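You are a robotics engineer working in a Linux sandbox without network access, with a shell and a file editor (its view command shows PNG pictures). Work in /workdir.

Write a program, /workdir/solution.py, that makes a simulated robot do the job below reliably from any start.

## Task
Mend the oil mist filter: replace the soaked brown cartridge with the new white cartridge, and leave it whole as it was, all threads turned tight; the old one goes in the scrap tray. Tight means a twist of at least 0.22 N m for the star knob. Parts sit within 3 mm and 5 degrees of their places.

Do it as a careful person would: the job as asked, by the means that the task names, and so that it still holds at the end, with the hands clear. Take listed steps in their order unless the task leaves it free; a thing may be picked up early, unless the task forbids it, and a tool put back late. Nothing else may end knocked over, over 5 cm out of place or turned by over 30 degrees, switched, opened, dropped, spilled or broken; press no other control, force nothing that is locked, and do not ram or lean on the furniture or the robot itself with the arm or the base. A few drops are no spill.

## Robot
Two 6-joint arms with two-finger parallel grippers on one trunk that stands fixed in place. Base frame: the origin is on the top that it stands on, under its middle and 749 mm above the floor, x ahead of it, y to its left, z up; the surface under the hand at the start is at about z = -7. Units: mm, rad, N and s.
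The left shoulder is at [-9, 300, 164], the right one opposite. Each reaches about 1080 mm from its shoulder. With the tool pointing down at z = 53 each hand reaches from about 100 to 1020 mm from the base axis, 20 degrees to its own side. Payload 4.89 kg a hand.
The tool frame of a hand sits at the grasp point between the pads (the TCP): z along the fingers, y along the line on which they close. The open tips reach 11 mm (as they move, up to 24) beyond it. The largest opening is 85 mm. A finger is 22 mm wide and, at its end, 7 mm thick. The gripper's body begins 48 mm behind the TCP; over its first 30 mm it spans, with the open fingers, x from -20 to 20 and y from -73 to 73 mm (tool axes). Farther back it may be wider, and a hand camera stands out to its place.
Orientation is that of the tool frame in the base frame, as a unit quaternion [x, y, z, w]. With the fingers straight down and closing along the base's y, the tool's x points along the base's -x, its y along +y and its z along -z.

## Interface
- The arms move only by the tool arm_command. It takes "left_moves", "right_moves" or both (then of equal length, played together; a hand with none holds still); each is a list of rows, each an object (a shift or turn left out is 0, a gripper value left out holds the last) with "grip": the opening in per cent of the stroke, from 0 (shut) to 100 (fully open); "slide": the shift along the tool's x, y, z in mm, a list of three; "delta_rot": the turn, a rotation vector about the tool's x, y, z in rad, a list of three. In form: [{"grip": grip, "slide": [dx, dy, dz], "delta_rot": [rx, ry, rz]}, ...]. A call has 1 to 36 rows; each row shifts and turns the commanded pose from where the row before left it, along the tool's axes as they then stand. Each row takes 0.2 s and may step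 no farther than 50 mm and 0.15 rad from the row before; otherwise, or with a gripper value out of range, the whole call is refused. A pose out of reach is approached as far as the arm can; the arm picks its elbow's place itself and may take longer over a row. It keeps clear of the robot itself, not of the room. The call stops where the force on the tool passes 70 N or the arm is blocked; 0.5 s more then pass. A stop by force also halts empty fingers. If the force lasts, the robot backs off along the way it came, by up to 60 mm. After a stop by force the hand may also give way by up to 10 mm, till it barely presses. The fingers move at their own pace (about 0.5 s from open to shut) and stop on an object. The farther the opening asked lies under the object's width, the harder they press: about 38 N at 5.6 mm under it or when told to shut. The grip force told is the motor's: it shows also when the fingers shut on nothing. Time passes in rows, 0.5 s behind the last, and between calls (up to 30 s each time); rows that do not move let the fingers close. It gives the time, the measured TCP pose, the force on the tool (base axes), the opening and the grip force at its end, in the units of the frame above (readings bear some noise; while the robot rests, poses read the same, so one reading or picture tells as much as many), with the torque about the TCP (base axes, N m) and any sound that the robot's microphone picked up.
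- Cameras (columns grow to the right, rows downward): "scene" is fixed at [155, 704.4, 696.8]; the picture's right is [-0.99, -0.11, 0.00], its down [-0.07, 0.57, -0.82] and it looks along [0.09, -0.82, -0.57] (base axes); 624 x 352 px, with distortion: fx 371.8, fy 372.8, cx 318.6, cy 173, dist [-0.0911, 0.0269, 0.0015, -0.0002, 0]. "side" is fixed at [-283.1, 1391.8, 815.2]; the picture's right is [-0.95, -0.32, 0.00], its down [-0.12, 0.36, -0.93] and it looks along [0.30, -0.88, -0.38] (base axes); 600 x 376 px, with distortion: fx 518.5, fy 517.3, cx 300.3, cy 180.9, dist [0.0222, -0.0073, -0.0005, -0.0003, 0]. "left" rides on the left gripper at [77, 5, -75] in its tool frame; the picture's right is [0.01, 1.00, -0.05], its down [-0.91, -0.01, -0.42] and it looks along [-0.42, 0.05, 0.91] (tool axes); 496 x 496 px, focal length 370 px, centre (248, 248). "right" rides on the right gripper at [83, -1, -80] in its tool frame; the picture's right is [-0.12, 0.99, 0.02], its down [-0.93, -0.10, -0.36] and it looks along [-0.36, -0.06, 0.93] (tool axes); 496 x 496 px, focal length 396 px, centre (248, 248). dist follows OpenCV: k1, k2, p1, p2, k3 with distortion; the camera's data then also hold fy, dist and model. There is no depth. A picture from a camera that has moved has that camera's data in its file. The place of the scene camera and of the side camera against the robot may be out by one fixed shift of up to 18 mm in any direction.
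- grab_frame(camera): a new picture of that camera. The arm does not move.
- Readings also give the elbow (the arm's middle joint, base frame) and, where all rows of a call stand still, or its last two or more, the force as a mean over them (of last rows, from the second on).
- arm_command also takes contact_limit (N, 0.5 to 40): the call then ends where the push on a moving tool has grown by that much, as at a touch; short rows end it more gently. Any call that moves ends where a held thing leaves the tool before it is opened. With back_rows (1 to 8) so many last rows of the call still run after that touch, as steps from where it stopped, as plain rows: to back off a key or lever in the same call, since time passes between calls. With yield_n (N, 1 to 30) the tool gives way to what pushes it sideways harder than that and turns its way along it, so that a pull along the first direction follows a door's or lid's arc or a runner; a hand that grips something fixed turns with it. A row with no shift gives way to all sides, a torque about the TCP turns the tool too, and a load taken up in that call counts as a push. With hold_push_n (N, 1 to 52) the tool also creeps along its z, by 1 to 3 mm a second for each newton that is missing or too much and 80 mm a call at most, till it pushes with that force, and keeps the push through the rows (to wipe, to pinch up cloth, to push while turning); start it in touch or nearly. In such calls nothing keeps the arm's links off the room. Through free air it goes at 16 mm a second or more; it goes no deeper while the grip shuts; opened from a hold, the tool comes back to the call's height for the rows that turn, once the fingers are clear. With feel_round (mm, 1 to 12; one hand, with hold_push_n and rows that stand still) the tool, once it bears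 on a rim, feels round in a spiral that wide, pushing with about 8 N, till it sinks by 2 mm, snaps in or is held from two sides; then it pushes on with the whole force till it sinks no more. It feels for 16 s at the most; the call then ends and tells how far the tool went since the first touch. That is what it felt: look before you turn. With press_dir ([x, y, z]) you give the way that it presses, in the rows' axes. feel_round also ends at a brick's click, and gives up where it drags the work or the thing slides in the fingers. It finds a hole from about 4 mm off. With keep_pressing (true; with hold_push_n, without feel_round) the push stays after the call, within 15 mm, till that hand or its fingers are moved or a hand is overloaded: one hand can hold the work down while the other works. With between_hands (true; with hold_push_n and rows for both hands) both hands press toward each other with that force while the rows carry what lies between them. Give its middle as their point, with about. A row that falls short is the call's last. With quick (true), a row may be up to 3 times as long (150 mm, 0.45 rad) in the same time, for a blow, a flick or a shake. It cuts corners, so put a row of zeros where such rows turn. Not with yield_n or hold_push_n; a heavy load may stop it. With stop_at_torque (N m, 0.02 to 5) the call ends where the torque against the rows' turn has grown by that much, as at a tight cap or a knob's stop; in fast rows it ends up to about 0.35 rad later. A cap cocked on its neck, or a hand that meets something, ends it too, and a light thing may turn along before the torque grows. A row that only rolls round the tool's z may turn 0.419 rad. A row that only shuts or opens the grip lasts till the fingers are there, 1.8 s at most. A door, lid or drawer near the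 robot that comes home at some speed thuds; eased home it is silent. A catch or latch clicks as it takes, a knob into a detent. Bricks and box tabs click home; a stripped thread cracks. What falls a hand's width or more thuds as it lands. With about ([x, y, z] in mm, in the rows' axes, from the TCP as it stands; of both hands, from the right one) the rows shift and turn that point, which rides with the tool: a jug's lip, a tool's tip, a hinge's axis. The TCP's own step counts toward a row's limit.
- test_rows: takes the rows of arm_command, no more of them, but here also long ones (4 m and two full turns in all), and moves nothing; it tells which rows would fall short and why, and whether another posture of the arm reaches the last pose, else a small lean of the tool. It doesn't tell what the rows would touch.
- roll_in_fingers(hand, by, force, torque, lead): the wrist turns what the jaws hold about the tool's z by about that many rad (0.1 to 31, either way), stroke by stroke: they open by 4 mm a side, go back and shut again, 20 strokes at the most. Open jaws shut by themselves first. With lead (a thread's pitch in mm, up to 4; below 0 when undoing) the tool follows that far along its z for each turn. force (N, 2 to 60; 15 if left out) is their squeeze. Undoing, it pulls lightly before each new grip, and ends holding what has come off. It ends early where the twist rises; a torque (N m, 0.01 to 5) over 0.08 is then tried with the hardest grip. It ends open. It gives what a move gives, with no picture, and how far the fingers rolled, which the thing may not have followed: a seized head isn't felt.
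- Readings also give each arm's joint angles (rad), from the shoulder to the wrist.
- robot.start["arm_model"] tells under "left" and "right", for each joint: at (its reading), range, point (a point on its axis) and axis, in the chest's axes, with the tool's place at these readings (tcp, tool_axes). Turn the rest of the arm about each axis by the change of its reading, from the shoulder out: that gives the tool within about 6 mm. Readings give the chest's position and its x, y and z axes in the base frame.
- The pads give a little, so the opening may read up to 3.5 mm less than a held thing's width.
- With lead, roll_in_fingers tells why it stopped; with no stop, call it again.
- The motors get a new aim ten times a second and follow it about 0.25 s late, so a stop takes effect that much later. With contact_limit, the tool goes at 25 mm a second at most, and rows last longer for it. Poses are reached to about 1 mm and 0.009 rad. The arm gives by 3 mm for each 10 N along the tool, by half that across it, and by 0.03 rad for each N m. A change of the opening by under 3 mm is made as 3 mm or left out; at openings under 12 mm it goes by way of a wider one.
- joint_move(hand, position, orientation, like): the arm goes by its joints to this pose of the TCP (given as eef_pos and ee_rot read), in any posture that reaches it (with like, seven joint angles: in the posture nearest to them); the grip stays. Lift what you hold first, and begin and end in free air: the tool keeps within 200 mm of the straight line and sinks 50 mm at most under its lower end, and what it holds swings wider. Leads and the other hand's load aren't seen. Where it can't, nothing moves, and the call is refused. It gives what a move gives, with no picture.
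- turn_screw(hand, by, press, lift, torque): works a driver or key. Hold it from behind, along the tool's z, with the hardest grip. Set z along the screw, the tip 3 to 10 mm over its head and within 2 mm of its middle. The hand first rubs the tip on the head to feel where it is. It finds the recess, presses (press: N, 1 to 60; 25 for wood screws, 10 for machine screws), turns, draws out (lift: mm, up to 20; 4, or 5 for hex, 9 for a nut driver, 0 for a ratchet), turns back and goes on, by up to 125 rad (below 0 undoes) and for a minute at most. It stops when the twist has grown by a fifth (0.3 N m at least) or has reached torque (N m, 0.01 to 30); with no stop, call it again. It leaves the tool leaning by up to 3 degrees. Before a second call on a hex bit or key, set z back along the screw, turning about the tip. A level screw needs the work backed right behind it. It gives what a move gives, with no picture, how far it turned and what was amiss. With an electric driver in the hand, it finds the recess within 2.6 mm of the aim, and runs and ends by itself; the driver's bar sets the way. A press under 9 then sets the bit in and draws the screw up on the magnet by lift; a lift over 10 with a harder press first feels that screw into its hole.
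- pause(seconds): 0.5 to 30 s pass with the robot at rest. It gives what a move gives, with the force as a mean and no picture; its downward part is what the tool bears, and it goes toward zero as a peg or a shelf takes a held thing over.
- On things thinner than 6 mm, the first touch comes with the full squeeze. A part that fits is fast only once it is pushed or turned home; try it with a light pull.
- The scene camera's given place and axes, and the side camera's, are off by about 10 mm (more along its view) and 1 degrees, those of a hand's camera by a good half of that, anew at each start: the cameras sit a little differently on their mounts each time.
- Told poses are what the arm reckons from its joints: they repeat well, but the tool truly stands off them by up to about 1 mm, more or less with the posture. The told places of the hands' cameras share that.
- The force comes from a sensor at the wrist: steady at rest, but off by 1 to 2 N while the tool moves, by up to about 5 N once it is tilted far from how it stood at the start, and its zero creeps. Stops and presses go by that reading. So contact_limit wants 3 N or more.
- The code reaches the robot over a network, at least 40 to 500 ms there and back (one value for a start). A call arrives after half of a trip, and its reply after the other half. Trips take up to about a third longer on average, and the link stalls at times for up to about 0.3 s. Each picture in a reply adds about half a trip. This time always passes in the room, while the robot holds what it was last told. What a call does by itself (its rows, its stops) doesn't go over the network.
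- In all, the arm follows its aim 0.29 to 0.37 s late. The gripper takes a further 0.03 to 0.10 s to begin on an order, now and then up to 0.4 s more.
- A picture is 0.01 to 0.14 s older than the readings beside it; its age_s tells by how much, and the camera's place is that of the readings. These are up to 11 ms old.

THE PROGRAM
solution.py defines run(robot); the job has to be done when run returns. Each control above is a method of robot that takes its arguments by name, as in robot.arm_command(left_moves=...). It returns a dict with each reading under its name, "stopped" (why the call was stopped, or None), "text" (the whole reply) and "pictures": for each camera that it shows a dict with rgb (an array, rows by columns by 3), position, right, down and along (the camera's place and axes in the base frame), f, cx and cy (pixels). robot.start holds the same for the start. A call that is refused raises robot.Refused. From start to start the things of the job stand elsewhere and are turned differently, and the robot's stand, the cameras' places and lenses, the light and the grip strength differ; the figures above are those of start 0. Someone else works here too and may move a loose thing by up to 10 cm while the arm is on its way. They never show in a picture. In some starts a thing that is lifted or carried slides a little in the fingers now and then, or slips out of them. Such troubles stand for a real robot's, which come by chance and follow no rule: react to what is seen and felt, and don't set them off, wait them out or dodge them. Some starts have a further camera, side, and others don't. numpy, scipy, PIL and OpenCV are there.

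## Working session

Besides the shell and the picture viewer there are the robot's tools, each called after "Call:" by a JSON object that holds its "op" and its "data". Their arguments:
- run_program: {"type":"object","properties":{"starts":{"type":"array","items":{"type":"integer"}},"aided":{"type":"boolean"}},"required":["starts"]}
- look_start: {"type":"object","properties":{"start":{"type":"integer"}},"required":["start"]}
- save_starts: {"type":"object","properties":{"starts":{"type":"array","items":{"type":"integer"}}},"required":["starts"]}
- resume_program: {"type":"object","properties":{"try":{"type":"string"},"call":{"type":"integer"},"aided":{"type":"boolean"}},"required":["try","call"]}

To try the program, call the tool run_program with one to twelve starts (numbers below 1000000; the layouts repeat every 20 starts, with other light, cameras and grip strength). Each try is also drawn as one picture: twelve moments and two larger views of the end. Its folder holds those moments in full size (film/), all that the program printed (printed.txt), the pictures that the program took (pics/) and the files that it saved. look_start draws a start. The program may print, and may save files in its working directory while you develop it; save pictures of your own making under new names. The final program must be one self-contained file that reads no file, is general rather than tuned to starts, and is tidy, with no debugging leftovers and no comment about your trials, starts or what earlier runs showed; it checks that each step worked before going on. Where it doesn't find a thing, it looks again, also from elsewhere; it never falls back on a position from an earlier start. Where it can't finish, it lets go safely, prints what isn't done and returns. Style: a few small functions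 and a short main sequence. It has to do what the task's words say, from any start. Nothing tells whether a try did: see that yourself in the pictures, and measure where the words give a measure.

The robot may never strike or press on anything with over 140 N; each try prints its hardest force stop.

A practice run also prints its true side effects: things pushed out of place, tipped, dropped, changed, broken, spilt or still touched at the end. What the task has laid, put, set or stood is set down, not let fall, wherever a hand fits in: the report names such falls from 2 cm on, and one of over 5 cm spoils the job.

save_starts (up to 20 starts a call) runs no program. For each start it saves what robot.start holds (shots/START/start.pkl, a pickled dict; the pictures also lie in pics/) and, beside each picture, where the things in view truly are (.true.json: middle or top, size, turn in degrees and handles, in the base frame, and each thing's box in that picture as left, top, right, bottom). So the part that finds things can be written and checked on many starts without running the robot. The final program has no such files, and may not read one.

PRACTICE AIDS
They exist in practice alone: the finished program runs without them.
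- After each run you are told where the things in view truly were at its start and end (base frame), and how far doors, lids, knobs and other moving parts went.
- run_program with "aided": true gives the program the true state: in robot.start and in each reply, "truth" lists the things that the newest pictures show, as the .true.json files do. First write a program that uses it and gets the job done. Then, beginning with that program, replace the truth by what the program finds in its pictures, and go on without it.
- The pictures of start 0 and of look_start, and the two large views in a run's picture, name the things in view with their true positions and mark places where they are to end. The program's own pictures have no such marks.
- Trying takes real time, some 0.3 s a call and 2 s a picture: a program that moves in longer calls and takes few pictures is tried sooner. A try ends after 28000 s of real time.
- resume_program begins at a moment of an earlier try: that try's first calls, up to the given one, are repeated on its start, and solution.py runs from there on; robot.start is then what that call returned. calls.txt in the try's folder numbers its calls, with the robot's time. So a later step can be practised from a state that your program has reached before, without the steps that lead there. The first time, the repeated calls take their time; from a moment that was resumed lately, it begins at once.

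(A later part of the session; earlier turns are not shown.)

```bash
cd /workdir; sed -n 1,560p final.py
```

```text
"""Replace the cartridge of the oil mist filter, using the right hand and its camera.

Knob, hood and retainer are taken off the rod and stood on the table, the old cartridge goes in
the tray, and all goes back round the new cartridge. Each part is looked at before and after it
is moved, and is moved again if it is not where it belongs. Units: mm, rad, N.
"""
from collections import namedtuple
from contextlib import suppress
from operator import itemgetter

import cv2
import numpy as np
from numpy.linalg import norm
from scipy import ndimage
from scipy.optimize import least_squares
from scipy.spatial.transform import Rotation

UP = np.array([0.0, 0.0, 1.0])
RNG = np.random.default_rng(0)
CELL = 5
GRID = np.dstack(np.mgrid[-160:700:CELL, -760:480:CELL]).astype(np.float32)   # the cells of the table's map
EASY_POSE = np.array([350, -100, 0, 0.4, 0])
OVERVIEWS = np.array([[[340, -280, 470, 0, -0.3], [330, -50, 470, 0, -0.3], [310, 170, 470, 0.6, -0.3]],
                      [[300, -220, 440, 0.2, -0.5], [280, 0, 440, 0.2, -0.5], [270, 170, 440, -0.1, -0.45]],
                      [[420, -520, 450, -0.4, -0.3], [440, -130, 430, 0.3, -0.2], [370, 190, 420, 0.9, 0]]])
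STILL = {"slide": [0, 0, 0]}

# Colours: hue, hue tolerance, least and most saturation, least and most brightness (OpenCV's HSV).
RED, GREEN, BLACK = (1, 9, 105, 255, 30, 255), (65, 26, 30, 255, 12, 255), (0, 90, 0, 90, 0, 150)
BRASS, YELLOW, WHITE = (28, 14, 25, 255, 80, 255), (28, 11, 90, 255, 70, 255), (0, 90, 0, 70, 0, 255)

# Round parts at nominal size; depths count down from the middle of the top face.
#   rims: sharp edges (radius, depth, relative height of six lobes)
#   solids: cylinders (radius, upper depth, lower depth)
#   paint: circles in the coloured material (radius, depth); those on its surface lie on plain faces
#   rests: the tilts at which it can lie on a flat top
#   hold, fallen_hold: width and depth at which the part is gripped when upright, and when fallen
#   tips: the depth that the fingertips must not pass; lean: the hand's, for the rod to pass the palm
Part = namedtuple("Part", "name colour rims solids paint rests hold fallen_hold tips lean")
KNOB = Part("star knob", RED,
            rims=((16.3, 0, 0.1), (18.8, 2.3, 0.1), (18.8, 13.7, 0.1), (10, 16, 0), (10, 24, 0), (4.3, 24, 0)),
            solids=((16.9, 0, 16), (10, 16, 24)), paint=((14, 3), (14, 12), (4, 0), (8, 0)),
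            rests=(0, 0.78, 1.57, 3.14), hold=(38, 8), fallen_hold=(38, 8), tips=22.5, lean=0)
HOOD = Part("hood", BLACK,
            rims=((4.75, 0, 0), (17.9, 0, 0), (38, 16, 0), (38, 21.8, 0), (37, 114, 0)),
            solids=((17.9, 0, 16), (38, 16, 21.8), (37, 21.8, 114)), paint=((14, 4), (33, 19)),
            rests=(0, 1.57, 3.14), hold=(76, 32), fallen_hold=(75, 34), tips=60, lean=0)
RETAINER = Part("retainer", BRASS,
                rims=((4.75, 0, 0), (10.8, 0, 0), (10.8, 14, 0), (23.8, 14, 0), (23.8, 18, 0), (4.75, 18, 0)),
                solids=((10.8, 0, 14), (23.8, 14, 18)), paint=((8, 1), (21, 16), (11, 18), (16, 18)),
                rests=(0, 2.32, 3.14), hold=(22, 3), fallen_hold=(48, 16), tips=12.5, lean=0)
OLD = Part("old cartridge", GREEN,
           rims=((11, 0, 0), (25.9, 0, 0), (25.9, 4, 0), (25.9, 70, 0), (11, 70, 0)),
           solids=((25.9, 0, 70),), paint=((17, 1), (23, 2)),
           rests=(0, 1.57, 3.14), hold=(52, 9), fallen_hold=(52, 25), tips=50, lean=-0.6)
NEW = OLD._replace(name="new cartridge")

# The filter at nominal size: heights over the table, and the thread.
TOPS = {KNOB: 195, HOOD: 170, RETAINER: 144, OLD: 126, NEW: 126}
ROD_TOP, BOWL_TOP, PITCH = 179, 62, 1.25
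TIGHT = 0.42   # N m at the wrist, which leaves the knob well over the 0.22 asked for
STROKE = 2.6   # the wrist turns the knob between minus and plus this angle
SPARE = 18     # how much wider than a part the fingers open
SLIDE = 35     # how far a part can slide down in the fingers and still be held


class Mishap(Exception):
    """A step did not work."""


# ------------------------------------------------------------------------------------ geometry

class Pose(namedtuple("Pose", "top axis")):
    """The middle of a part's top face, and the direction from its foot to its top."""

    @property
    def tilt(self):
        return np.arctan2(norm(self.axis[:2]), self.axis[2])

    @property
    def heading(self):
        return np.arctan2(self.axis[1], self.axis[0])

    @property
    def fallen(self):
        return self.tilt > 0.35

    @property
    def plumbed(self):
        """The axis, without a tilt so slight that it is taken for an error of sight."""
        return np.sign(self.axis[2]) * UP if np.sin(self.tilt) < 0.07 else self.axis

    def at(self, depth):
        return self.top - depth * self.axis

    def turned(self, axes, origin=0):
        return Pose(origin + axes @ self.top, axes @ self.axis)


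def at_height(point, z):
    return np.array([point[0], point[1], z])


def raised(pose, z):
    """The hand pose, lifted to at least this height."""
    return np.r_[pose[:2], max(pose[2], z), pose[3:]]


def wrap(angle):
    return (angle + np.pi) % (2 * np.pi) - np.pi


def polar(radius, angle, depth):
    return np.stack(np.broadcast_arrays(radius * np.cos(angle), radius * np.sin(angle), -depth), -1)


def lowest(part, tilt):
    """How far a tilted part reaches below the middle of its top face, at nominal size."""
    return np.max([radius * abs(np.sin(tilt)) + depth * np.cos(tilt) for radius, depth, _ in part.rims], axis=0)


def orientation(yaw, lean):
    """Tool axes with the fingers closing level; a lean below zero raises the camera."""
    return Rotation.from_euler("ZY", [yaw, -lean]).as_matrix() * [-1, 1, -1]


def grid_at(z):
    return np.dstack([GRID, np.full(GRID.shape[:2], z)])


def cells_near(start, end, distance):
    way = (end - start)[:2]
    share = np.clip((GRID - start[:2]) @ way / (way @ way + 1e-6), 0, 1)
    return norm(GRID - start[:2] - share[..., None] * way, axis=2) < distance


# -------------------------------------------------------------------------------------- vision

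def sample(image, pixels):
    return cv2.remap(image.astype(np.float32, copy=False), pixels, None, cv2.INTER_LINEAR)


def edge_fields(rgb):
    """Presence and direction (as a doubled angle) of an edge at each pixel, from coarse to fine."""
    image = cv2.GaussianBlur(np.sqrt(rgb.astype(np.float32) + 10), (0, 0), 0.9)
    gx, gy = (cv2.Sobel(image, -1, *way, scale=1 / 8) for way in ((1, 0), (0, 1)))
    xx, yy, xy = (gx * gx).sum(2), (gy * gy).sum(2), (gx * gy).sum(2)
    field = np.dstack([yy - xx, -2 * xy]) / (cv2.dilate(xx + yy, np.ones((5, 5))) + 0.03)[..., None]
    return [cv2.GaussianBlur(field, (0, 0), blur) * np.float32(np.hypot(1, blur)) for blur in (5, 2.2, 0.8)]


class View:
    """A white-balanced picture and its camera, corrected by a shift, a turn and a change of focal length."""

    def __init__(self, picture, correction, balance, table_colour):
        axes = np.array([picture["right"], picture["down"], picture["along"]]).T
        self.position = picture["position"] + axes @ correction[:3]
        self.axes = axes @ Rotation.from_rotvec(correction[3:6]).as_matrix()
        self.focal = picture["f"] * (1 + correction[6])
        self.centre = np.array([picture["cx"], picture["cy"]])
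        self.rgb = np.uint8(np.minimum(cv2.blur(picture["rgb"], (3, 3)) * balance, 255))
        self.edges = edge_fields(picture["rgb"])
        contrast = np.log((self.rgb + 8.0) / (table_colour + 8.0))
        self.light = contrast.mean(2)
        self.bare = (norm(contrast - self.light[..., None], axis=2) < 0.11) & (abs(self.light + 0.2) < 0.55)

    def project(self, points):
        local = (points - self.position) @ self.axes
        return (local[..., :2] / np.maximum(local[..., 2:], 1) * self.focal + self.centre).astype(np.float32)

    def from_above(self, image, z):
        return sample(image, self.project(grid_at(z)))

    def coloured(self, colour):
        """The pixels that have this colour and do not look like the table. What is near black is never vivid."""
        hue, tolerance, pale, vivid, dark, bright = colour
        h, s, v = cv2.cvtColor(self.rgb, cv2.COLOR_RGB2HSV).astype(int).transpose(2, 0, 1)
        return (~self.bare & (abs((h - hue + 90) % 180 - 90) <= tolerance)
                & (pale <= s) & (s * np.minimum(v / 90, 1) <= vivid) & (dark <= v) & (v <= bright))

    def table_maps(self, z):
        """The cells of the table that look bare, yellow and white."""
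        masks = self.bare, self.coloured(YELLOW), self.coloured(WHITE) & (self.light > 0)
        return [self.from_above(mask, z + rise) > 0.8 for mask, rise in zip(masks, (0, 15, 0))]


def outline(part, eyes):
    """Points on the part's rims and, as each eye sees them, its sides; and the edges' directions."""
    points, ways = [], []
    for radius, depth, lobes in part.rims:
        angles = np.tile(np.linspace(0, 2 * np.pi, int(18 + radius + 200 * lobes), endpoint=False), (len(eyes), 1))
        here, ahead = (polar(radius * (1 + lobes * np.cos(6 * a)), a, depth) for a in (angles, angles + 0.01))
        points.append(here)
        ways.append((ahead - here) * 100 / radius)
    for radius, upper, lower in part.solids:
        half = np.arccos(np.minimum(1, radius / norm(eyes[:, :2], axis=1, keepdims=True)))
        for side in (-half, half):
            points.append(polar(radius, np.arctan2(eyes[:, 1:2], eyes[:, :1]) + side, np.arange(upper + 2, lower, 4)))
            ways.append(np.zeros_like(points[-1]) + UP)
    return np.hstack(points), np.hstack(ways)


def unhidden(part, points, eyes):
    """Which points none of the part's own cylinders hides from the eyes."""
    rays = eyes[:, None] - points
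    nearest = -(rays * points)[..., :2].sum(-1) / (rays[..., :2] ** 2).sum(-1)
    visible = np.ones(nearest.shape, bool)
    for radius, upper, lower in part.solids:
        a, b = ((-depth - points[..., 2]) / rays[..., 2] for depth in (upper + 0.2, lower - 0.2))
        enter, leave = np.maximum(np.minimum(a, b), 0), np.maximum(a, b)
        closest = points + rays * np.clip(nearest, enter, leave)[..., None]
        visible &= (leave < 0) | (np.hypot(closest[..., 0], closest[..., 1]) > radius - 0.2)
    return visible


def axes_of(trials):
    return Rotation.from_rotvec(trials[:, 3:] * [1, 1, 0]).apply(UP)


class Matcher:
    """Fits a part's shape to pictures. A trial pose holds x, y, z, the tilt about x and y, and the spin."""

    def __init__(self, part, scale, views):
        self.part, self.scale, self.views = part, scale, views
        self.masks = [view.coloured(part.colour).astype(np.float32) for view in views]
        self.paint = np.vstack([polar(radius, np.arange(12) * np.pi / 6, depth) for radius, depth in part.paint])

    def prior(self, trials):
        return np.ones(len(trials))

    def score(self, trials, level):
        """How well edges and colour agree with each trial pose: about 0.1 by chance, 1 at best."""
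        turns = Rotation.from_rotvec(trials[:, 3:] * [1, 1, 0]) * Rotation.from_rotvec(trials[:, 3:] * UP)
        back = turns.inv().as_matrix()
        edges = weights = colour = clutter = shares = 0
        for view, mask in zip(self.views, self.masks):
            eyes = (back @ (view.position - trials[:, :3])[..., None])[..., 0] / self.scale
            points, ways = outline(self.part, eyes)
            here, ahead, inside = (view.project(trials[:, None, :3] + self.scale * local @ back)
                                   for local in (points, points + ways, self.paint))
            u, v = (ahead - here).transpose(2, 0, 1)
            field = sample(view.edges[level], here)
            agreement = (field[..., 0] * (u * u - v * v) + field[..., 1] * 2 * u * v) / (u * u + v * v + 1e-9)
            weight = unhidden(self.part, points, eyes) * np.hypot(u, v)
            edges += (np.minimum(agreement, 1) * weight).sum(1)
            share = 0.12 + 0.88 * (abs(inside - view.centre) < view.centre).all(2).mean(1)
            weights += weight.sum(1) * share
            colour += sample(mask, inside).mean(1)
            clutter += (norm(sample(view.edges[2], inside), axis=2) * unhidden(self.part, self.paint, eyes)).mean(1)
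            shares += share
        return (edges / (weights + 1e-9) + 0.1 - clutter / shares) * (0.2 + 0.8 * colour / shares)

    def fit(self, trials, spread, rounds):
        """Breed the best trials, from coarse edges to fine; gives the best score and pose."""
        for level, count in enumerate(rounds):
            for step in range(count):
                scores = self.score(trials, level) * self.prior(trials)
                best = trials[np.argsort(-scores)[:14]]
                a, b, c = best[RNG.integers(len(best), size=(3, 120))]
                noise = RNG.normal(size=a.shape) * spread * 0.3 ** (level + step / count)
                trials = np.r_[best, a + (b - c) * RNG.random((120, 1)) + noise * RNG.random((120, 1))]
        return scores.max(), Pose(best[0, :3], axes_of(best)[0])

    def near(self, pose):
        middle = np.r_[pose.top, polar(pose.tilt, pose.heading + np.pi / 2, 0)]
        spread = np.array([5, 5, 8, 0.08, 0.08, 1])
        return self.fit(middle + RNG.normal(size=(1000, 6)) * RNG.random((1000, 1)) * spread, spread, (0, 9, 14))

    def search(self, levels, tilts, likely=1):
        """The best fit anywhere, begun at those places on the levels where the pictures agree on the colour."""
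        votes = np.array([sum(view.from_above(mask, z) for view, mask in zip(self.views, self.masks))
                          for z in levels], float) ** 4 + 1e-9
        votes /= ndimage.uniform_filter(votes.mean(0), 20) + 0.05   # small patches count too
        votes = np.ravel(votes * likely)
        places = np.reshape([grid_at(z) for z in levels], (-1, 3))
        fits = []
        for tilt in tilts:
            heading, spin = RNG.random((2, 30000)) * 2 * np.pi
            turns = polar(tilt, heading, 0)
            tops = RNG.choice(places, len(turns), p=votes / votes.sum())
            tops -= self.scale * Rotation.from_rotvec(turns).apply(RNG.choice(self.paint, len(turns)))
            trials = np.c_[tops, turns[:, :2], spin]
            trials = trials[np.argsort(-self.prior(trials) ** 4 / RNG.exponential(size=len(trials)))[:2500]]
            fits.append(self.fit(trials, np.array([8, 8, 8, 0.2, 0.2, 0.4]), (7, 9, 12)))
        return max(fits, key=itemgetter(0))


def solve_camera(sightings):
    """The camera's correction, the knob's top and the parts' scale that explain where the knob appeared."""
    def misfit(unknown):
        shift, turn, zoom, top, scale = np.split(unknown, [3, 6, 7, 10])
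        terms = [shift / 5, turn / 0.01, zoom / 0.015, (scale - 1) / 0.05]
        for view, pose in sightings:
            seen = (pose.top - view.position) @ view.axes * scale * (1 + zoom * UP)
            error = Rotation.from_rotvec(-turn).apply((top - view.position) @ view.axes - shift) - seen
            terms.append((error - 0.85 * seen * (error @ seen) / (seen @ seen)) / 0.15)
        return np.concatenate(terms)
    best = least_squares(misfit, np.r_[np.zeros(7), sightings[0][1].top, 1], x_scale="jac", loss="soft_l1").x
    return best[:7], best[7:10], best[10]


def changes(earlier, later, z):
    """For each cell of the table, the share of the pairs of pictures, each from one place, that differ there."""
    seen, changed = 0.01, 0.007
    for pair in zip(earlier, later):
        before, after = (view.from_above(view.rgb, z) for view in pair)
        both = before.any(2) & after.any(2)
        ratio = np.log((after + 8) / (before + 8))
        seen += both
        changed += ndimage.binary_opening(both & (norm(ratio - np.median(ratio[both]), axis=2) > 0.2))
    return ndimage.maximum_filter(changed / seen, 5)


def thickest_patch(mask):
    mask = ndimage.binary_opening(ndimage.binary_fill_holes(mask), iterations=3)
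    labels = ndimage.label(mask)[0]
    return mask & (labels == labels.flat[ndimage.distance_transform_edt(mask).argmax()])


def leaflet_heights(cells):
    """The leaflet leans back from its front edge, which stands on the table."""
    if not cells.any():
        return np.zeros(cells.shape)
    corners = cv2.approxPolyDP(cv2.convexHull(GRID[cells]), 12, True)[:, 0]
    sides = np.roll(corners, -1, axis=0) - corners
    front = np.argmax(-sides[:, 1] - 0.8 * abs(sides[:, 0]))
    behind = (GRID - corners[front]) @ [-sides[front, 1], sides[front, 0]] / norm(sides[front])
    return np.clip(1.75 * behind + 25, 5, 290)


# ---------------------------------------------------------------------------------------- hand

class Hand:
    """One arm. Its poses hold x, y, z, the yaw (not wrapped) and the lean."""

    def __init__(self, robot, side):
        self.robot, self.side, self.reply = robot, side, robot.start
        self.base = np.array(robot.start["arm_model"][side]["point"][0])
        self.yaw, self.lean, self.aim = self.measured_angles()
        self.least_width = 0   # fingers that shut farther than this have lost what they held

    def read(self, name):
        return np.array(self.reply[f"{self.side}_{name}"], float)

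    @property
    def position(self):
        return self.read("eef_pos")

    @property
    def pose(self):
        return np.r_[self.position, self.yaw, self.lean]

    @property
    def holds(self):
        return self.read("width") > self.least_width > 0

    def measured_angles(self):
        joints, axes = self.read("joint angles"), Rotation.from_quat(self.read("ee_rot")).as_matrix()
        rough = (joints[0] - joints[6]) * (1 if self.side == "right" else -1)
        return rough + wrap(np.arctan2(-axes[0, 1], axes[1, 1]) - rough), np.arctan2(-axes[2, 0], -axes[2, 2]), axes

    def play(self, rows, **guard):
        """Play the rows; tells whether the guard ended them. Any other stop is a mishap."""
        for first in range(0, len(rows), 36):
            self.reply = self.robot.arm_command(**{f"{self.side}_moves": rows[first:first + 36]}, **guard)
            stop = self.reply["stopped"] or ""
            if stop:
                self.yaw, self.lean, self.aim = self.measured_angles()
            if "left the tool" in stop or self.read("width") < self.least_width:
                raise Mishap("it slipped from the fingers")
            if stop and not guard:
                raise Mishap(stop)
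            if stop:
                return True
        return False

    def rows_through(self, waypoints, step, turn):
        here, axes, rows = self.pose, self.aim, []
        for goal in waypoints:
            count = int(max(norm((goal - here)[:3]) / step, norm((goal - here)[3:]) / turn)) + 1
            for pose in np.linspace(here, goal, count + 1)[1:]:
                turned = orientation(*pose[3:])
                rows.append({"slide": ((pose - here)[:3] @ axes).tolist(),
                             "delta_rot": Rotation.from_matrix(axes.T @ turned).as_rotvec().tolist()})
                here, axes = pose, turned
        return rows

    def reaches(self, waypoints):
        for fineness in (4, 2, 1):
            rows = self.rows_through(waypoints, 100 / fineness, 0.45 / fineness)
            if len(rows) <= 36:
                return "every row is in reach" in self.robot.test_rows(**{f"{self.side}_moves": rows})["text"]
        return False

    def follow(self, waypoints, step=40, touch=None):
        """Go through the poses in straight lines; with a touch force, tells whether a touch ended the move."""
        rows, goal = self.rows_through(waypoints, step, 0.125), waypoints[-1]
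        self.yaw, self.lean, self.aim = *goal[3:], orientation(*goal[3:])
        touched = self.play(rows, contact_limit=touch) if touch else self.play(rows + [STILL])
        if not touched and norm(self.position - goal[:3]) > 10:
            self.yaw, self.lean, self.aim = self.measured_angles()
            raise Mishap("the arm fell short of its aim")
        return touched

    def shift(self, offset, step=10, touch=None):
        return self.follow([self.pose + np.r_[offset, 0, 0]], step, touch)

    def lower_to(self, z, step=3, touch=4.5):
        return self.shift((z - self.position[2]) * UP, step, touch)

    def rise_to(self, z):
        """Go straight up if the arm can, or else edge toward an easier pose on the way."""
        goals = [raised(self.pose + share * (raised(EASY_POSE, self.pose[2]) - self.pose), z)
                 for share in (0, 0.1, 0.3, 0.6)]
        self.follow([next((goal for goal in goals if self.reaches([goal])), goals[0])], step=20)

    def centre_over(self, point):
        for _ in range(4):
            error = at_height(point[:2] - self.position[:2], 0)
            if norm(error) > 0.5:
                self.shift(0.8 * error)

    def grip(self, opening):
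        self.least_width = 0
        self.play([{"grip": float(min(100, opening / 0.85))}])
        if opening == 0:
            self.least_width = self.read("width") - 8

    def roll_to(self, wrist, step=0.4, **guard):
        """Turn the upright hand's last joint to this angle, which grows clockwise as seen from above."""
        angle = wrist - self.read("joint angles")[6]
        count = int(abs(angle) / step) + 1
        self.yaw, self.lean, self.aim = self.yaw - angle, 0, self.aim @ Rotation.from_rotvec(angle * UP).as_matrix()
        return self.play([{"delta_rot": [0, 0, angle / count]}] * count, **guard)

    def bearing(self, point):
        """The angle of the first joint that puts the wrist over this point."""
        x, y = point[:2] - self.base[:2]
        return np.arctan2(y, x) - np.arcsin(134 / max(134, np.hypot(x, y)))

    def spheres(self, pose, opening):
        """Centres and radii of spheres that cover the fingertips, gripper, camera and wrist."""
        axes, tip = orientation(*pose[3:]), opening / 2 + 5
        local = np.array([[0, tip, 5, 11], [0, -tip, 5, 11], [0, 52, -48, 22], [0, -52, -48, 22], [0, 0, -75, 30],
                          [80, 0, -88, 32], [0, 0, -120, 44], [0, 0, -180, 44], [0, 0, -242, 52]])
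        centres = pose[:3] + local[:, :3] @ axes.T
        left = polar(1, self.bearing(centres[-1]) + np.pi / 2, 0)
        inward = np.cross(left, axes[:, 2])
        wrist = centres[-1] + 100 * inward / norm(inward) - np.outer([0, 64, 127], left)
        return np.r_[centres, wrist], np.r_[local[:, 3], 52, 48, 55]


# --------------------------------------------------------------------------------------- bench

class Bench:
    """What is known of the table and the parts, and how the hand gets about among them."""

    def __init__(self, hand):
        self.hand = hand
        self.robot_feet = hand.base, np.zeros(3), hand.base * [1, -1, 1]   # this arm, the trunk, the other arm
        self.correction, self.balance, self.scale = np.zeros(7), np.ones(3), 1.0
        self.table, self.table_colour = 0.0, np.zeros(3)
        self.rod = None                               # the top of the filter's rod
        self.maps = []                                # what each of the latest overviews shows
        self.bare = self.tray = self.leaflet = None   # cells of the table
        self.first_views, self.changed = None, 1.0    # the table as it was, and how far each cell differs now
        self.poses = {}                               # where each part was last
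        self.held = self.in_hand = None               # the held part, and its pose in the tool frame
        self.dropped = False                          # the present part fell, so it still has to be set down
        self.chosen = []                              # the hand poses already used for the present part
        self.tight = False

    def look(self):
        picture = self.hand.robot.grab_frame(camera=self.hand.side)["pictures"][self.hand.side]
        return View(picture, self.correction, self.balance, self.table_colour)

    def overview(self, attempt):
        """Three pictures of the whole table; each attempt takes them from other places."""
        hand, views, poses = self.hand, [], OVERVIEWS[attempt % len(OVERVIEWS)]
        hand.rise_to(300)
        for pose in poses if hand.position[1] < -50 else poses[::-1]:
            with suppress(Mishap):
                hand.follow([pose])
            views.append(self.look())
        return sorted(views, key=lambda view: view.position[1])

    def survey(self, attempt=0):
        """Map the bare table, the tray, the leaflet and what has changed. Further attempts add to the map."""
        views = self.overview(attempt)
        self.maps = (self.maps if attempt else []) + [view.table_maps(self.table) for view in views]
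        if self.first_views is None:
            self.first_views = views
        elif attempt == 0:
            self.changed = changes(self.first_views, views, self.table)
        bare, yellow, white = np.any(self.maps, axis=0)
        self.bare = ndimage.binary_opening(bare, iterations=2)
        taken = ~self.bare & ~cells_near(self.rod, self.rod, 85)
        self.leaflet = ndimage.binary_dilation(thickest_patch(white & taken), iterations=2)
        self.tray = thickest_patch(yellow & taken & ~self.leaflet)
        return views

    def foot(self, part):
        return self.poses[part].at(self.scale * lowest(part, 0))

    def seat(self, part):
        return at_height(self.rod, self.table + self.scale * TOPS[part])

    def on_rod(self, part):
        return norm((self.poses[part].top + self.foot(part))[:2] / 2 - self.rod[:2]) < 25

    def heights(self, without):
        """How high things reach over each cell of the table, leaving out one part."""
        unknown, (_, trunk, other_arm) = 75.0, self.robot_feet
        heights = np.where(self.bare, 0, np.where(cells_near(self.rod, self.rod, 100), 15, unknown))
        heights[ndimage.binary_dilation(self.tray, iterations=3) & ~self.bare] = 32
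        heights[self.leaflet] = leaflet_heights(self.leaflet)[self.leaflet]
        bodies = [(at, at, radius, top) for at, radius, top in (
            (self.rod, 54 * self.scale, BOWL_TOP * self.scale), (self.rod, 8, ROD_TOP * self.scale),
            (trunk, 65, 110), (trunk, 35, 600), (other_arm, 90, 600))]
        for part, pose in self.poses.items():
            radius, foot = self.scale * lowest(part, np.pi / 2), self.foot(part)
            heights[cells_near(pose.top, foot, radius + 25) & (heights == unknown)] = 0
            if part is not without:
                top = max(pose.top[2], foot[2]) + radius * np.sin(pose.tilt) - self.table
                bodies.append((pose.top, foot, radius + 3, top))
        return np.max([heights] + [top * cells_near(a, b, radius) for a, b, radius, top in bodies], axis=0)

    def columns(self, without, under=np.inf):
        heights = ndimage.maximum_filter(self.heights(without), 2)[::2, ::2]
        cells = (0 < heights) & (heights < under)
        return np.c_[GRID[::2, ::2][cells] - CELL / 2, heights[cells] + self.table]

    def room(self, columns, pose, opening):
        """The gap between each sphere of the arm and the nearest thing."""
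        centres, radii = self.hand.spheres(pose, opening)
        gaps = centres[:, None] - columns[norm(columns[:, :2] - centres[7, :2], axis=1) < 300]
        gaps[..., 2] = np.maximum(gaps[..., 2], 0)
        return np.minimum(norm(gaps, axis=2).min(1, initial=300), centres[:, 2] - self.table + 5) - radii

    def is_clear(self, columns, pose):
        """Whether the arm and its load pass well over everything."""
        if self.held is not None:
            foot = pose[:3] + orientation(*pose[3:]) @ self.in_hand.at(self.scale * lowest(self.held, 0))
            below = norm(columns[:, :2] - foot[:2], axis=1) < lowest(self.held, np.pi / 2) + 20
            if foot[2] < columns[below, 2].max(initial=self.table) + 28:
                return False
        return self.room(columns, pose, 85).min() > 12

    def route(self, goal):
        """Waypoints: up, across no higher than it takes to clear the things on the table, and down."""
        columns = self.columns(self.held, under=350)
        for level in range(70, 381, 10):
            across = raised(self.hand.pose, level), raised(goal, level)
            if all(self.is_clear(columns, pose) for pose in np.linspace(*across, 14)):
                break
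        return [*across, goal]

    def travel(self, goal):
        """Go to the pose, or as low over it as the arm can go without feeling its way."""
        columns = self.columns(self.held, under=350)
```

```bash
cd /workdir; sed -n 561,1060p final.py
```

```text
        while self.room(columns, goal, 85).min() < 3:
            goal = raised(goal, goal[2] + 10)
        for waypoint in self.route(goal):
            if norm(waypoint - self.hand.pose) > 2.5 or norm((waypoint - self.hand.pose)[3:]) > 1e-3:
                self.hand.follow([waypoint], step=40 if self.held is None else 25)

    def choose(self, options, part):
        """Of the options (a cost, a hand pose and an opening), the cheapest in reach that leaves the arm room."""
        columns = self.columns(part)

        def cost(option):
            room = self.room(columns, option[1], min(85, option[2]))
            repeats = sum(norm((option[1] - pose) / [15, 15, 15, 0.35, 0.25]) < 1 for pose in self.chosen)
            cramp = np.maximum(30 - room, 0) ** 2 / 400 + np.maximum(3 - room, 0)
            return (1 + option[0] + cramp.sum()) * (1 + 0.7 * repeats)

        for _, pose, _ in sorted(options, key=cost)[:120]:
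            if self.hand.reaches(self.route(pose) + [raised(pose, pose[2] + 65)]):
                self.chosen.append(pose)
                return pose
        raise Mishap(f"the hand finds no way to reach the {part.name} or its place")


# ------------------------------------------------------------------------------------- finding

def sight_knob(view, height):
    return Matcher(KNOB, 1, [view]).search(height + np.arange(-20, 21, 10), [0])


def learn_colours(bench, views):
    """Take the palest things in view, which are the leaflet, for white, and note the table's colour."""
    pixels = np.reshape([view.rgb for view in views], (-1, 3))
    white = np.median(pixels[pixels.min(1) >= np.percentile(pixels.min(1), 94)], axis=0)
    gain = np.clip(white.mean() / white, 0.85, 1.15)
    middle = np.vstack([view.from_above(view.rgb, 0)[(abs(GRID - [240, 0]) < [140, 320]).all(2)] for view in views])
    bench.balance, bench.table_colour = gain * bench.balance, gain * np.median(middle[middle.any(1)], axis=0)


def find_filter(bench):
    for attempt in range(3):
        views = bench.overview(attempt)
        learn_colours(bench, views)
        score, pose = max((sight_knob(view, TOPS[KNOB]) for view in views), key=itemgetter(0))
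        if score > 0.55 and abs(pose.top[2] - TOPS[KNOB]) < 70:
            return at_height(pose.top, TOPS[KNOB])
    raise Mishap("the filter is nowhere to be seen")


def calibrate(bench):
    """Find the filter; correct the camera by seeing the knob from several sides and by touching it."""
    hand, sightings = bench.hand, []
    top = find_filter(bench)
    for *offset, yaw in ((0, 0, 140, 0), (0, 60, 120, 0), (60, 0, 120, 0), (0, -60, 120, 0), (0, 0, 140, -1.5),
                         (0, 0, 40, -1.5), (0, 0, 30, 0), (0, 0, 40, 1.6), (0, 0, 140, 1.6)):
        hand.follow([np.r_[top + offset, yaw, 0]])
        view = bench.look()
        score, pose = sight_knob(view, top[2])
        if score > 0.5:
            sightings.append((view, pose))
            correction, top, scale = solve_camera(sightings)
    if len(sightings) < 6:
        raise Mishap("the knob does not show clearly enough to measure the filter")
    hand.grip(0)
    hand.shift(top + 55 * UP - hand.position, step=25)
    if not hand.lower_to(top[2], step=1, touch=4):
        raise Mishap("the knob is not where it was seen")
    height = hand.position[2] - finger_reach(0)
    hand.shift(60 * UP)
    hand.grip(85)
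    correction[:3] += (height - top[2]) * sightings[0][0].axes[2]
    bench.correction, bench.scale, bench.table = correction, scale, height - TOPS[KNOB] * scale
    bench.rod = at_height(top, bench.table + ROD_TOP * scale)
    bench.poses = {part: Pose(bench.seat(part), UP) for part in (KNOB, HOOD, RETAINER, OLD)}


def likely_cells(bench, part, tried):
    """How likely the part is to be in each cell: less on the leaflet and where nothing changed, not at its twin."""
    table = ndimage.binary_dilation(ndimage.binary_fill_holes(bench.bare) | bench.tray, iterations=14)
    likely = table * (0.5 + 0.5 * bench.changed * ~ndimage.binary_erosion(bench.leaflet, iterations=9, border_value=1))
    likely[cells_near(bench.rod, bench.rod, 50)] = 1
    for other, pose in bench.poses.items():
        if other is not part and other.colour == part.colour:
            likely[cells_near(pose.top, bench.foot(other), 32)] = 0
        elif other is part:
            likely[cells_near(pose.top, bench.foot(part), 15)] = 1
    for point in bench.robot_feet:
        likely[cells_near(point, point, 70)] = 0
    for pose in tried:
        likely[cells_near(pose.top, pose.top, 100)] = 0
    return likely


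class Finder(Matcher):
    """A matcher that favours the places and poses in which the part can have come to rest."""

    def __init__(self, bench, part, views, tried=()):
        super().__init__(part, bench.scale, views)
        self.table, self.rod, self.likely = bench.table, bench.rod, likely_cells(bench, part, tried)

    def prior(self, trials):
        middles = trials[:, :3] - self.scale * lowest(self.part, 0) / 2 * axes_of(trials)
        tilts, from_rod = norm(trials[:, 3:5], axis=1), norm(middles[:, :2] - self.rod[:2], axis=1)
        gaps = trials[:, 2] - self.scale * lowest(self.part, tilts) - self.table
        supported = np.where(gaps < 20, (gaps > -6) & (from_rod > 25 + lowest(self.part, np.pi / 2)),
                             (from_rod < 70) & ((tilts < 0.7) | (from_rod > 0.8 * lowest(self.part, np.pi / 2))))
        flat = (gaps < 10) & (abs(tilts[:, None] - self.part.rests).min(1) < 0.13)
        likely = ndimage.map_coordinates(self.likely, (middles[:, :2] - GRID[0, 0]).T / CELL, order=0)
        return supported * likely * np.where(flat | (from_rod < 12), 1, 0.8)

    def anywhere(self):
        levels = np.arange(self.table + 5, self.rod[2] + 50, 10)
        return self.search(levels, (0.5, *self.part.rests), self.likely ** 4 + 1e-6)


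def guesses(bench, part):
    """Where to look for a part: where it was last, then wherever new overviews suggest."""
    if part in bench.poses:
        yield bench.poses[part]
    for attempt in range(3):
        views, tried = bench.survey(attempt), []
        for _ in range(3):
            tried.append(Finder(bench, part, views, tried).anywhere()[1])
            yield tried[-1]


def look_down_on(bench, part, point):
    """Pictures from two sides, with the hand above the point or, where it can't be, leaning beside it."""
    above = at_height(point, max(bench.table + 190, point[2] + 90))
    views = []
    for side in (-1.1, 1.1):
        wish = bench.hand.bearing(above) + side
        above = bench.route(np.r_[above, wish, 0])[1][:3]
        options = [(abs(yaw - wish) - 4 * lean, np.r_[above - polar(200 * lean, yaw, 0), yaw, lean], 85)
                   for yaw in wish + np.linspace(-1.2, 1.2, 9) for lean in (0, -0.3, -0.6)]
        bench.travel(bench.choose(options, part))
        views.append(bench.look())
    return views


def examine(bench, part, guess):
    """The best match near the guess, and the pictures; a part that stands where expected is more credible."""
    finder = Finder(bench, part, look_down_on(bench, part, guess.top))
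    score, pose = finder.near(guess)
    if score < 0.65:
        score, pose = max((score, pose), finder.anywhere(), key=itemgetter(0))
    if norm(pose.top - guess.top) < 8 and not pose.fallen:
        score *= 1.4
    return score, pose, finder.views


def find(bench, part):
    """Note the part's pose and give its pictures. The weaker a match, the more places are looked at first."""
    matches = [(0, None, None)]
    for count, guess in enumerate(guesses(bench, part)):
        with suppress(Mishap):
            matches.append(examine(bench, part, guess))
        score, pose, views = max(matches, key=itemgetter(0))
        if score > max(0.55 - 0.05 * count, 0.33):
            bench.poses[part] = pose
            return views
    raise Mishap(f"the {part.name} is nowhere to be seen")


def locate(bench, part):
    """Find a part until it is twice in the same place, since one that has moved may still be rolling."""
    for _ in range(5):
        last = bench.poses[part]
        views = find(bench, part)
        if norm(bench.poses[part].top - last.top) < 5:
            break
    return views


def find_tray(bench):
    """The tray's outline: its middle, size and angle."""
    for attempt in range(1, 4):
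        if bench.tray.sum() * CELL ** 2 > 10000:
            return cv2.minAreaRect(GRID[bench.tray])
        bench.survey(attempt)
    raise Mishap("the scrap tray is nowhere to be seen")


# ------------------------------------------------------------------------------------ handling

def finger_reach(opening, lean=0):
    """How far the fingertips reach below the TCP."""
    length = np.interp(opening, [0, 22, 38, 52, 70, 85], [23.7, 23.5, 22, 19.5, 15.5, 11])
    return length * np.cos(lean) + 11 * abs(np.sin(lean))


def hold_for(part, pose, yaw):
    """The grip's nominal width and depth, and how far askew it is: round the part or, if it fits, end to end."""
    along, length = abs(pose.plumbed @ polar(1, yaw + np.pi / 2, 0)), lowest(part, 0)
    if along > 0.9 and 50 < length < 75:
        return length, length / 2, np.arccos(min(along, 1))
    return *(part.fallen_hold if pose.fallen else part.hold), along


def grip_pose(part, pose, scale, yaw, lean, shift=0):
    """The hand's pose for a grip as deep on the part as the fingertips have room for."""
    width, depth = np.multiply(hold_for(part, pose, yaw)[:2], scale)
    floor = pose.top[2] - (scale * lowest(part, pose.tilt) - 2 if pose.fallen else scale * part.tips)
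    position = pose.at(depth + shift) - pose.fallen * (finger_reach(width) - 14) * orientation(yaw, lean)[:, 2]
    return raised(np.r_[position, yaw, lean], floor + finger_reach(width, lean))


def lean_costs(bench, part, yaw):
    """The leans at which the hand may grip the part at this yaw, with their costs."""
    pose = bench.poses[part]
    back, up = -pose.plumbed @ polar(1, yaw, 0), pose.plumbed[2]
    aligned = np.arctan2(back, up)
    if pose.fallen:
        return {lean: 0.5 * abs(lean) + 4 * np.hypot(back, up) * max(0, abs(wrap(lean - aligned) + 0.2) - 0.8)
                for lean in np.linspace(-1.1, 0.8, 14)}
    return {**({} if bench.on_rod(part) else {0: 5, -0.4: 5.5, -0.8: 6}), aligned + part.lean: 0}


def grip_options(bench, part):
    """Ways to grip. The fingers close across any tilt, so that leaning the hand can take it out."""
    pose, options = bench.poses[part], []
    ahead = bench.hand.bearing(pose.top)
    for yaw in np.r_[ahead + np.linspace(-3, 3, 21), pose.heading + np.pi / 2 * np.arange(-4, 5)]:
        width, depth, askew = hold_for(part, pose, yaw)
        shifts = np.arange(0, max(0, pose.fallen * (lowest(part, 0) - 2 * depth)) + 1, 10)
        if abs(yaw - ahead) > 3.3 or askew > np.clip((85 - bench.scale * width) / 80, 0.01, 0.2):
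            continue
        effort = 0.2 * abs(yaw - ahead) + 15 * askew + 0.1 * max(0, width - part.fallen_hold[0])
        options += [(effort + cost + 0.03 * shift, grip_pose(part, pose, bench.scale, yaw, lean, shift),
                     bench.scale * width + SPARE)
                    for lean, cost in lean_costs(bench, part, yaw).items()
                    for shift in (shifts if abs(lean) < 0.3 else [0])]   # a leaning palm clears only the end
    return options


def confirm(bench, part, views):
    """A last look from just above the part, which checks and refines its pose."""
    view = bench.look()
    score, pose = Matcher(part, bench.scale, [view]).near(bench.poses[part])
    if score < 0.25 or norm(pose.top - bench.poses[part].top) > 7:
        raise Mishap("it is no longer where it was")
    bench.poses[part] = Matcher(part, bench.scale, views + [view]).near(pose)[1]


def grasp(bench, part, views):
    hand, pose = bench.hand, bench.poses[part]
    goal = bench.choose(grip_options(bench, part), part)
    width, depth = np.multiply(hold_for(part, pose, goal[3])[:2], bench.scale)
    bench.travel(raised(goal, max(goal[2] + 30, pose.top[2] + 40, bench.foot(part)[2] + 60)))
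    if not pose.fallen:
        confirm(bench, part, views)
        pose = bench.poses[part]
        goal = grip_pose(part, pose, bench.scale, *goal[3:])
    hand.grip(width + SPARE)
    hand.centre_over(goal)
    if hand.lower_to(goal[2], step=4):
        if hand.position[2] > max(goal[2] + 3, pose.at(depth)[2] - 2 + finger_reach(width, hand.lean)):
            raise Mishap("the fingers met something on the way down")
        hand.shift(UP)
    hand.centre_over(goal)
    hand.grip(0)
    if abs(hand.read("width") - width) > 6:
        raise Mishap("the fingers missed it")
    axis = pose.plumbed @ hand.aim
    squared = [1, round(abs(axis[1])), 1]   # the jaws centre the part and set it square
    bench.held, bench.in_hand = part, Pose((pose.top - hand.position) @ hand.aim * squared, axis * squared)


def lift(bench):
    """Lift the held part clear of what it stands on, unscrewing it if it is the knob on its rod."""
    height = 12
    if bench.on_rod(bench.held):
        height += max(0, bench.rod[2] - bench.foot(bench.held)[2])
        if bench.held is KNOB:
            bench.tight = False
            unscrew(bench.hand)
    if bench.hand.shift(height * UP, step=5, touch=25):
        raise Mishap("it does not lift freely")


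def upright_lean(bench):
    """The lean of the hand at which the held part is upright."""
    return np.arctan2(-bench.in_hand.axis[0], -bench.in_hand.axis[2])


def placing_pose(bench, spot):
    """The hand's pose that rests the held part on the spot, as upright as the hand can turn it."""
    part, upright, options = bench.held, upright_lean(bench), []
    for lean in [upright] if -0.8 < upright < 0.4 else np.linspace(0, np.clip(upright, -1.3, 1.3), 14):
        for turn in np.linspace(-2.4, 2.4, 17):
            yaw = bench.hand.bearing(spot) + turn
            held = bench.in_hand.turned(orientation(yaw, lean))
            position = spot + bench.scale * lowest(part, held.tilt) * UP - held.top
            options.append((0.1 * (abs(turn) + abs(yaw - bench.hand.yaw)) + 8 * held.tilt,
                            np.r_[position, yaw, lean], bench.hand.read("width") + SPARE))
    return bench.choose(options, part)


def release(bench):
    hand = bench.hand
    if bench.held is not None:
        bench.poses[bench.held] = bench.in_hand.turned(hand.aim, hand.position)
        bench.held = None
    hand.grip(hand.read("width") + SPARE)
    hand.rise_to(hand.position[2] + 65)
    hand.grip(85)


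def set_down(bench, spot):
    goal = placing_pose(bench, spot)
    bench.travel(raised(goal, goal[2] + 50))
    if not bench.hand.lower_to(goal[2] - 15, step=2) or bench.hand.position[2] > goal[2] + SLIDE:
        raise Mishap("it did not come to rest at the expected height")
    release(bench)


def park(bench):
    """Stand the held part on bare table, near by and with room round it."""
    room = ndimage.distance_transform_edt(bench.heights(bench.held) == 0) * CELL
    reach, origin = norm(GRID - bench.hand.base[:2], axis=2), bench.poses[bench.held].top
    cost = norm(GRID - bench.hand.position[:2], axis=2) + 6 * np.maximum(0, 85 - room)
    cost += 1000 * ((room < 50) | (abs(reach - 475) > 205) | (abs(GRID[..., 0] - 290) > 160))
    cost += 300 * ((leaflet_heights(bench.leaflet) > 5) | (norm(GRID, axis=2) < 200) | cells_near(origin, origin, 40))
    set_down(bench, at_height(GRID.reshape(-1, 2)[cost.argmin()], bench.table))


def discard(bench):
    set_down(bench, at_height(find_tray(bench)[0], bench.table + 4))


def thread_on_rod(bench):
    """Lower the held part over the rod, feeling for the way in wherever it catches."""
    hand = bench.hand
    foot = bench.seat(bench.held) - bench.scale * lowest(bench.held, 0) * UP
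    goal = placing_pose(bench, foot)
    bench.travel(raised(goal, goal[2] + bench.rod[2] - foot[2] + SLIDE))
    hand.centre_over(goal)
    for _ in range(1 if bench.held is KNOB else 3):
        hand.lower_to(goal[2] - 8, step=2.5)
        if hand.position[2] > goal[2] + 2:
            hand.play([STILL] * 3, hold_push_n=8, feel_round=6, press_dir=(-UP @ hand.aim).tolist())
        if hand.position[2] < goal[2] + 3:
            break
    if hand.position[2] > goal[2] + SLIDE:
        raise Mishap("it does not go down the rod")


def mount(bench):
    thread_on_rod(bench)
    release(bench)


# -------------------------------------------------------------------------------------- thread

def regrip(hand, wrist):
    """Take a new hold of the knob at this wrist angle; gives the upward force on the open hand."""
    hand.grip(hand.read("width") + SPARE)
    hand.roll_to(wrist)
    unloaded = hand.read("ft_force")[2]
    hand.grip(0)
    return unloaded


def thread_holds(hand, unloaded):
    """Pull lightly at the knob, and ease off again if the thread holds it."""
    for pull in (3.5, 2.5):
        hand.shift(pull * UP, step=1.5)
        if hand.read("ft_force")[2] < unloaded - 3:
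            hand.shift(-2.5 * UP)
            return True
    return False


def unscrew(hand):
    for _ in range(16):
        unloaded = regrip(hand, STROKE)
        hand.roll_to(-STROKE)
        if not thread_holds(hand, unloaded):
            return
    raise Mishap("it does not come off its thread")


def start_thread(hand, unloaded):
    for _ in range(3):
        hand.roll_to(-STROKE)
        hand.shift(-2 * UP)
        hand.roll_to(STROKE, step=0.2, stop_at_torque=0.15)
        if thread_holds(hand, unloaded):
            return
        hand.shift(-10 * UP, step=1, touch=4)
    raise Mishap("it does not take the thread")


def tighten(hand):
    """Turn the seated knob on in small steps; tells whether the mean twist got high enough."""
    regrip(hand, 0)
    twists = []
    for wrist in np.arange(0.05, 2, 0.05):
        hand.roll_to(wrist)
        twists.append(hand.read("wrist_torque")[2])
        if sum(twists[-4:]) / 4 > TIGHT:
            return True
    return False


def screw_on(bench):
    hand = bench.hand
    unloaded = hand.read("ft_force")[2]
    thread_on_rod(bench)
    start_thread(hand, unloaded)
    bench.held, bench.poses[KNOB] = None, Pose(bench.seat(KNOB), UP)
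    for _ in range(16):
        regrip(hand, -STROKE)
        hand.shift(-PITCH * STROKE / np.pi * UP)
        bench.tight = hand.roll_to(STROKE, step=0.2, stop_at_torque=0.15) and tighten(hand)
        if bench.tight:
            break
    release(bench)


# ----------------------------------------------------------------------------------------- job

def swing_aside(hand):
    hand.follow([np.array([520, 480, 450, 0.6, 0])])
    hand.follow(np.array([[230, 870, 450, 1.5, 0], [-190, 830, 450, 2.4, 0]]), touch=12)


def is_in_tray(bench, part):
    middle = (bench.poses[part].top + bench.foot(part)) / 2
    inside = cv2.pointPolygonTest(cv2.boxPoints(find_tray(bench)), tuple(middle[:2]), True)
    return inside > 20 and middle[2] < bench.table + 12 + bench.scale * lowest(part, 0) / 2


def is_parked(bench, part):
    foot = bench.foot(part)
    return (bench.poses[part].tilt < 0.1 and foot[2] < bench.table + 7 and norm((foot - bench.rod)[:2]) > 100
            and not is_in_tray(bench, part))


def is_seated(bench, part):
    error = bench.poses[part].top - bench.seat(part)
    return norm(error[:2]) < 2.5 and -5 < error[2] < 2.5 and bench.poses[part].tilt < 0.06


def is_screwed_down(bench, part):
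    return bench.tight and norm(bench.foot(part) - bench.poses[HOOD].top) < 4


def free_hand(bench):
    """After a mishap: stand what is still held on the table, open the fingers and draw back."""
    hand, part = bench.hand, bench.held
    if part is not None:
        with suppress(Mishap):
            hand.play([STILL] * 3)
            if hand.holds and not hand.follow(bench.route(hand.pose)[:1], step=5, touch=25):
                return park(bench)
        with suppress(Mishap):
            if hand.holds:
                hand.lower_to(bench.table + 25)
        if not hand.holds:
            below = at_height(hand.position, bench.table + bench.scale * lowest(part, 0))
            bench.poses[part] = Pose(bench.seat(part) + 30 * UP if norm((below - bench.rod)[:2]) < 100 else below, UP)
            bench.held, bench.dropped = None, True
    release(bench)


def bring(bench, part, place, is_done):
    """Move a part until it is seen where it belongs. One that can't be gripped properly is first parked."""
    bench.chosen = []
    for _ in range(12):
        views = locate(bench, part)
        if is_done(bench, part) and not bench.dropped:
            return
        bench.dropped = False
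        try:
            grasp(bench, part, views)
            lift(bench)
            awkward = bench.poses[part].fallen or abs(upright_lean(bench) - part.lean) > 0.15
            (park if awkward else place)(bench)
        except Mishap as mishap:
            print(f"Trying the {part.name} again: {mishap}")
            free_hand(bench)
        bench.survey()
    raise Mishap(f"the {part.name} does not get to its place")


STEPS = (("take off the knob", KNOB, park, is_parked),
         ("take off the hood", HOOD, park, is_parked),
         ("take off the retainer", RETAINER, park, is_parked),
         ("put the old cartridge in the tray", OLD, discard, is_in_tray),
         ("fit the new cartridge", NEW, mount, is_seated),
         ("refit the retainer", RETAINER, mount, is_seated),
         ("refit the hood", HOOD, mount, is_seated),
         ("screw the knob tight", KNOB, screw_on, is_screwed_down),
         ("see that the old cartridge is still in the tray", OLD, discard, is_in_tray))


def run(robot):
    bench, to_do = Bench(Hand(robot, "right")), list(STEPS)
    try:
        swing_aside(Hand(robot, "left"))
```

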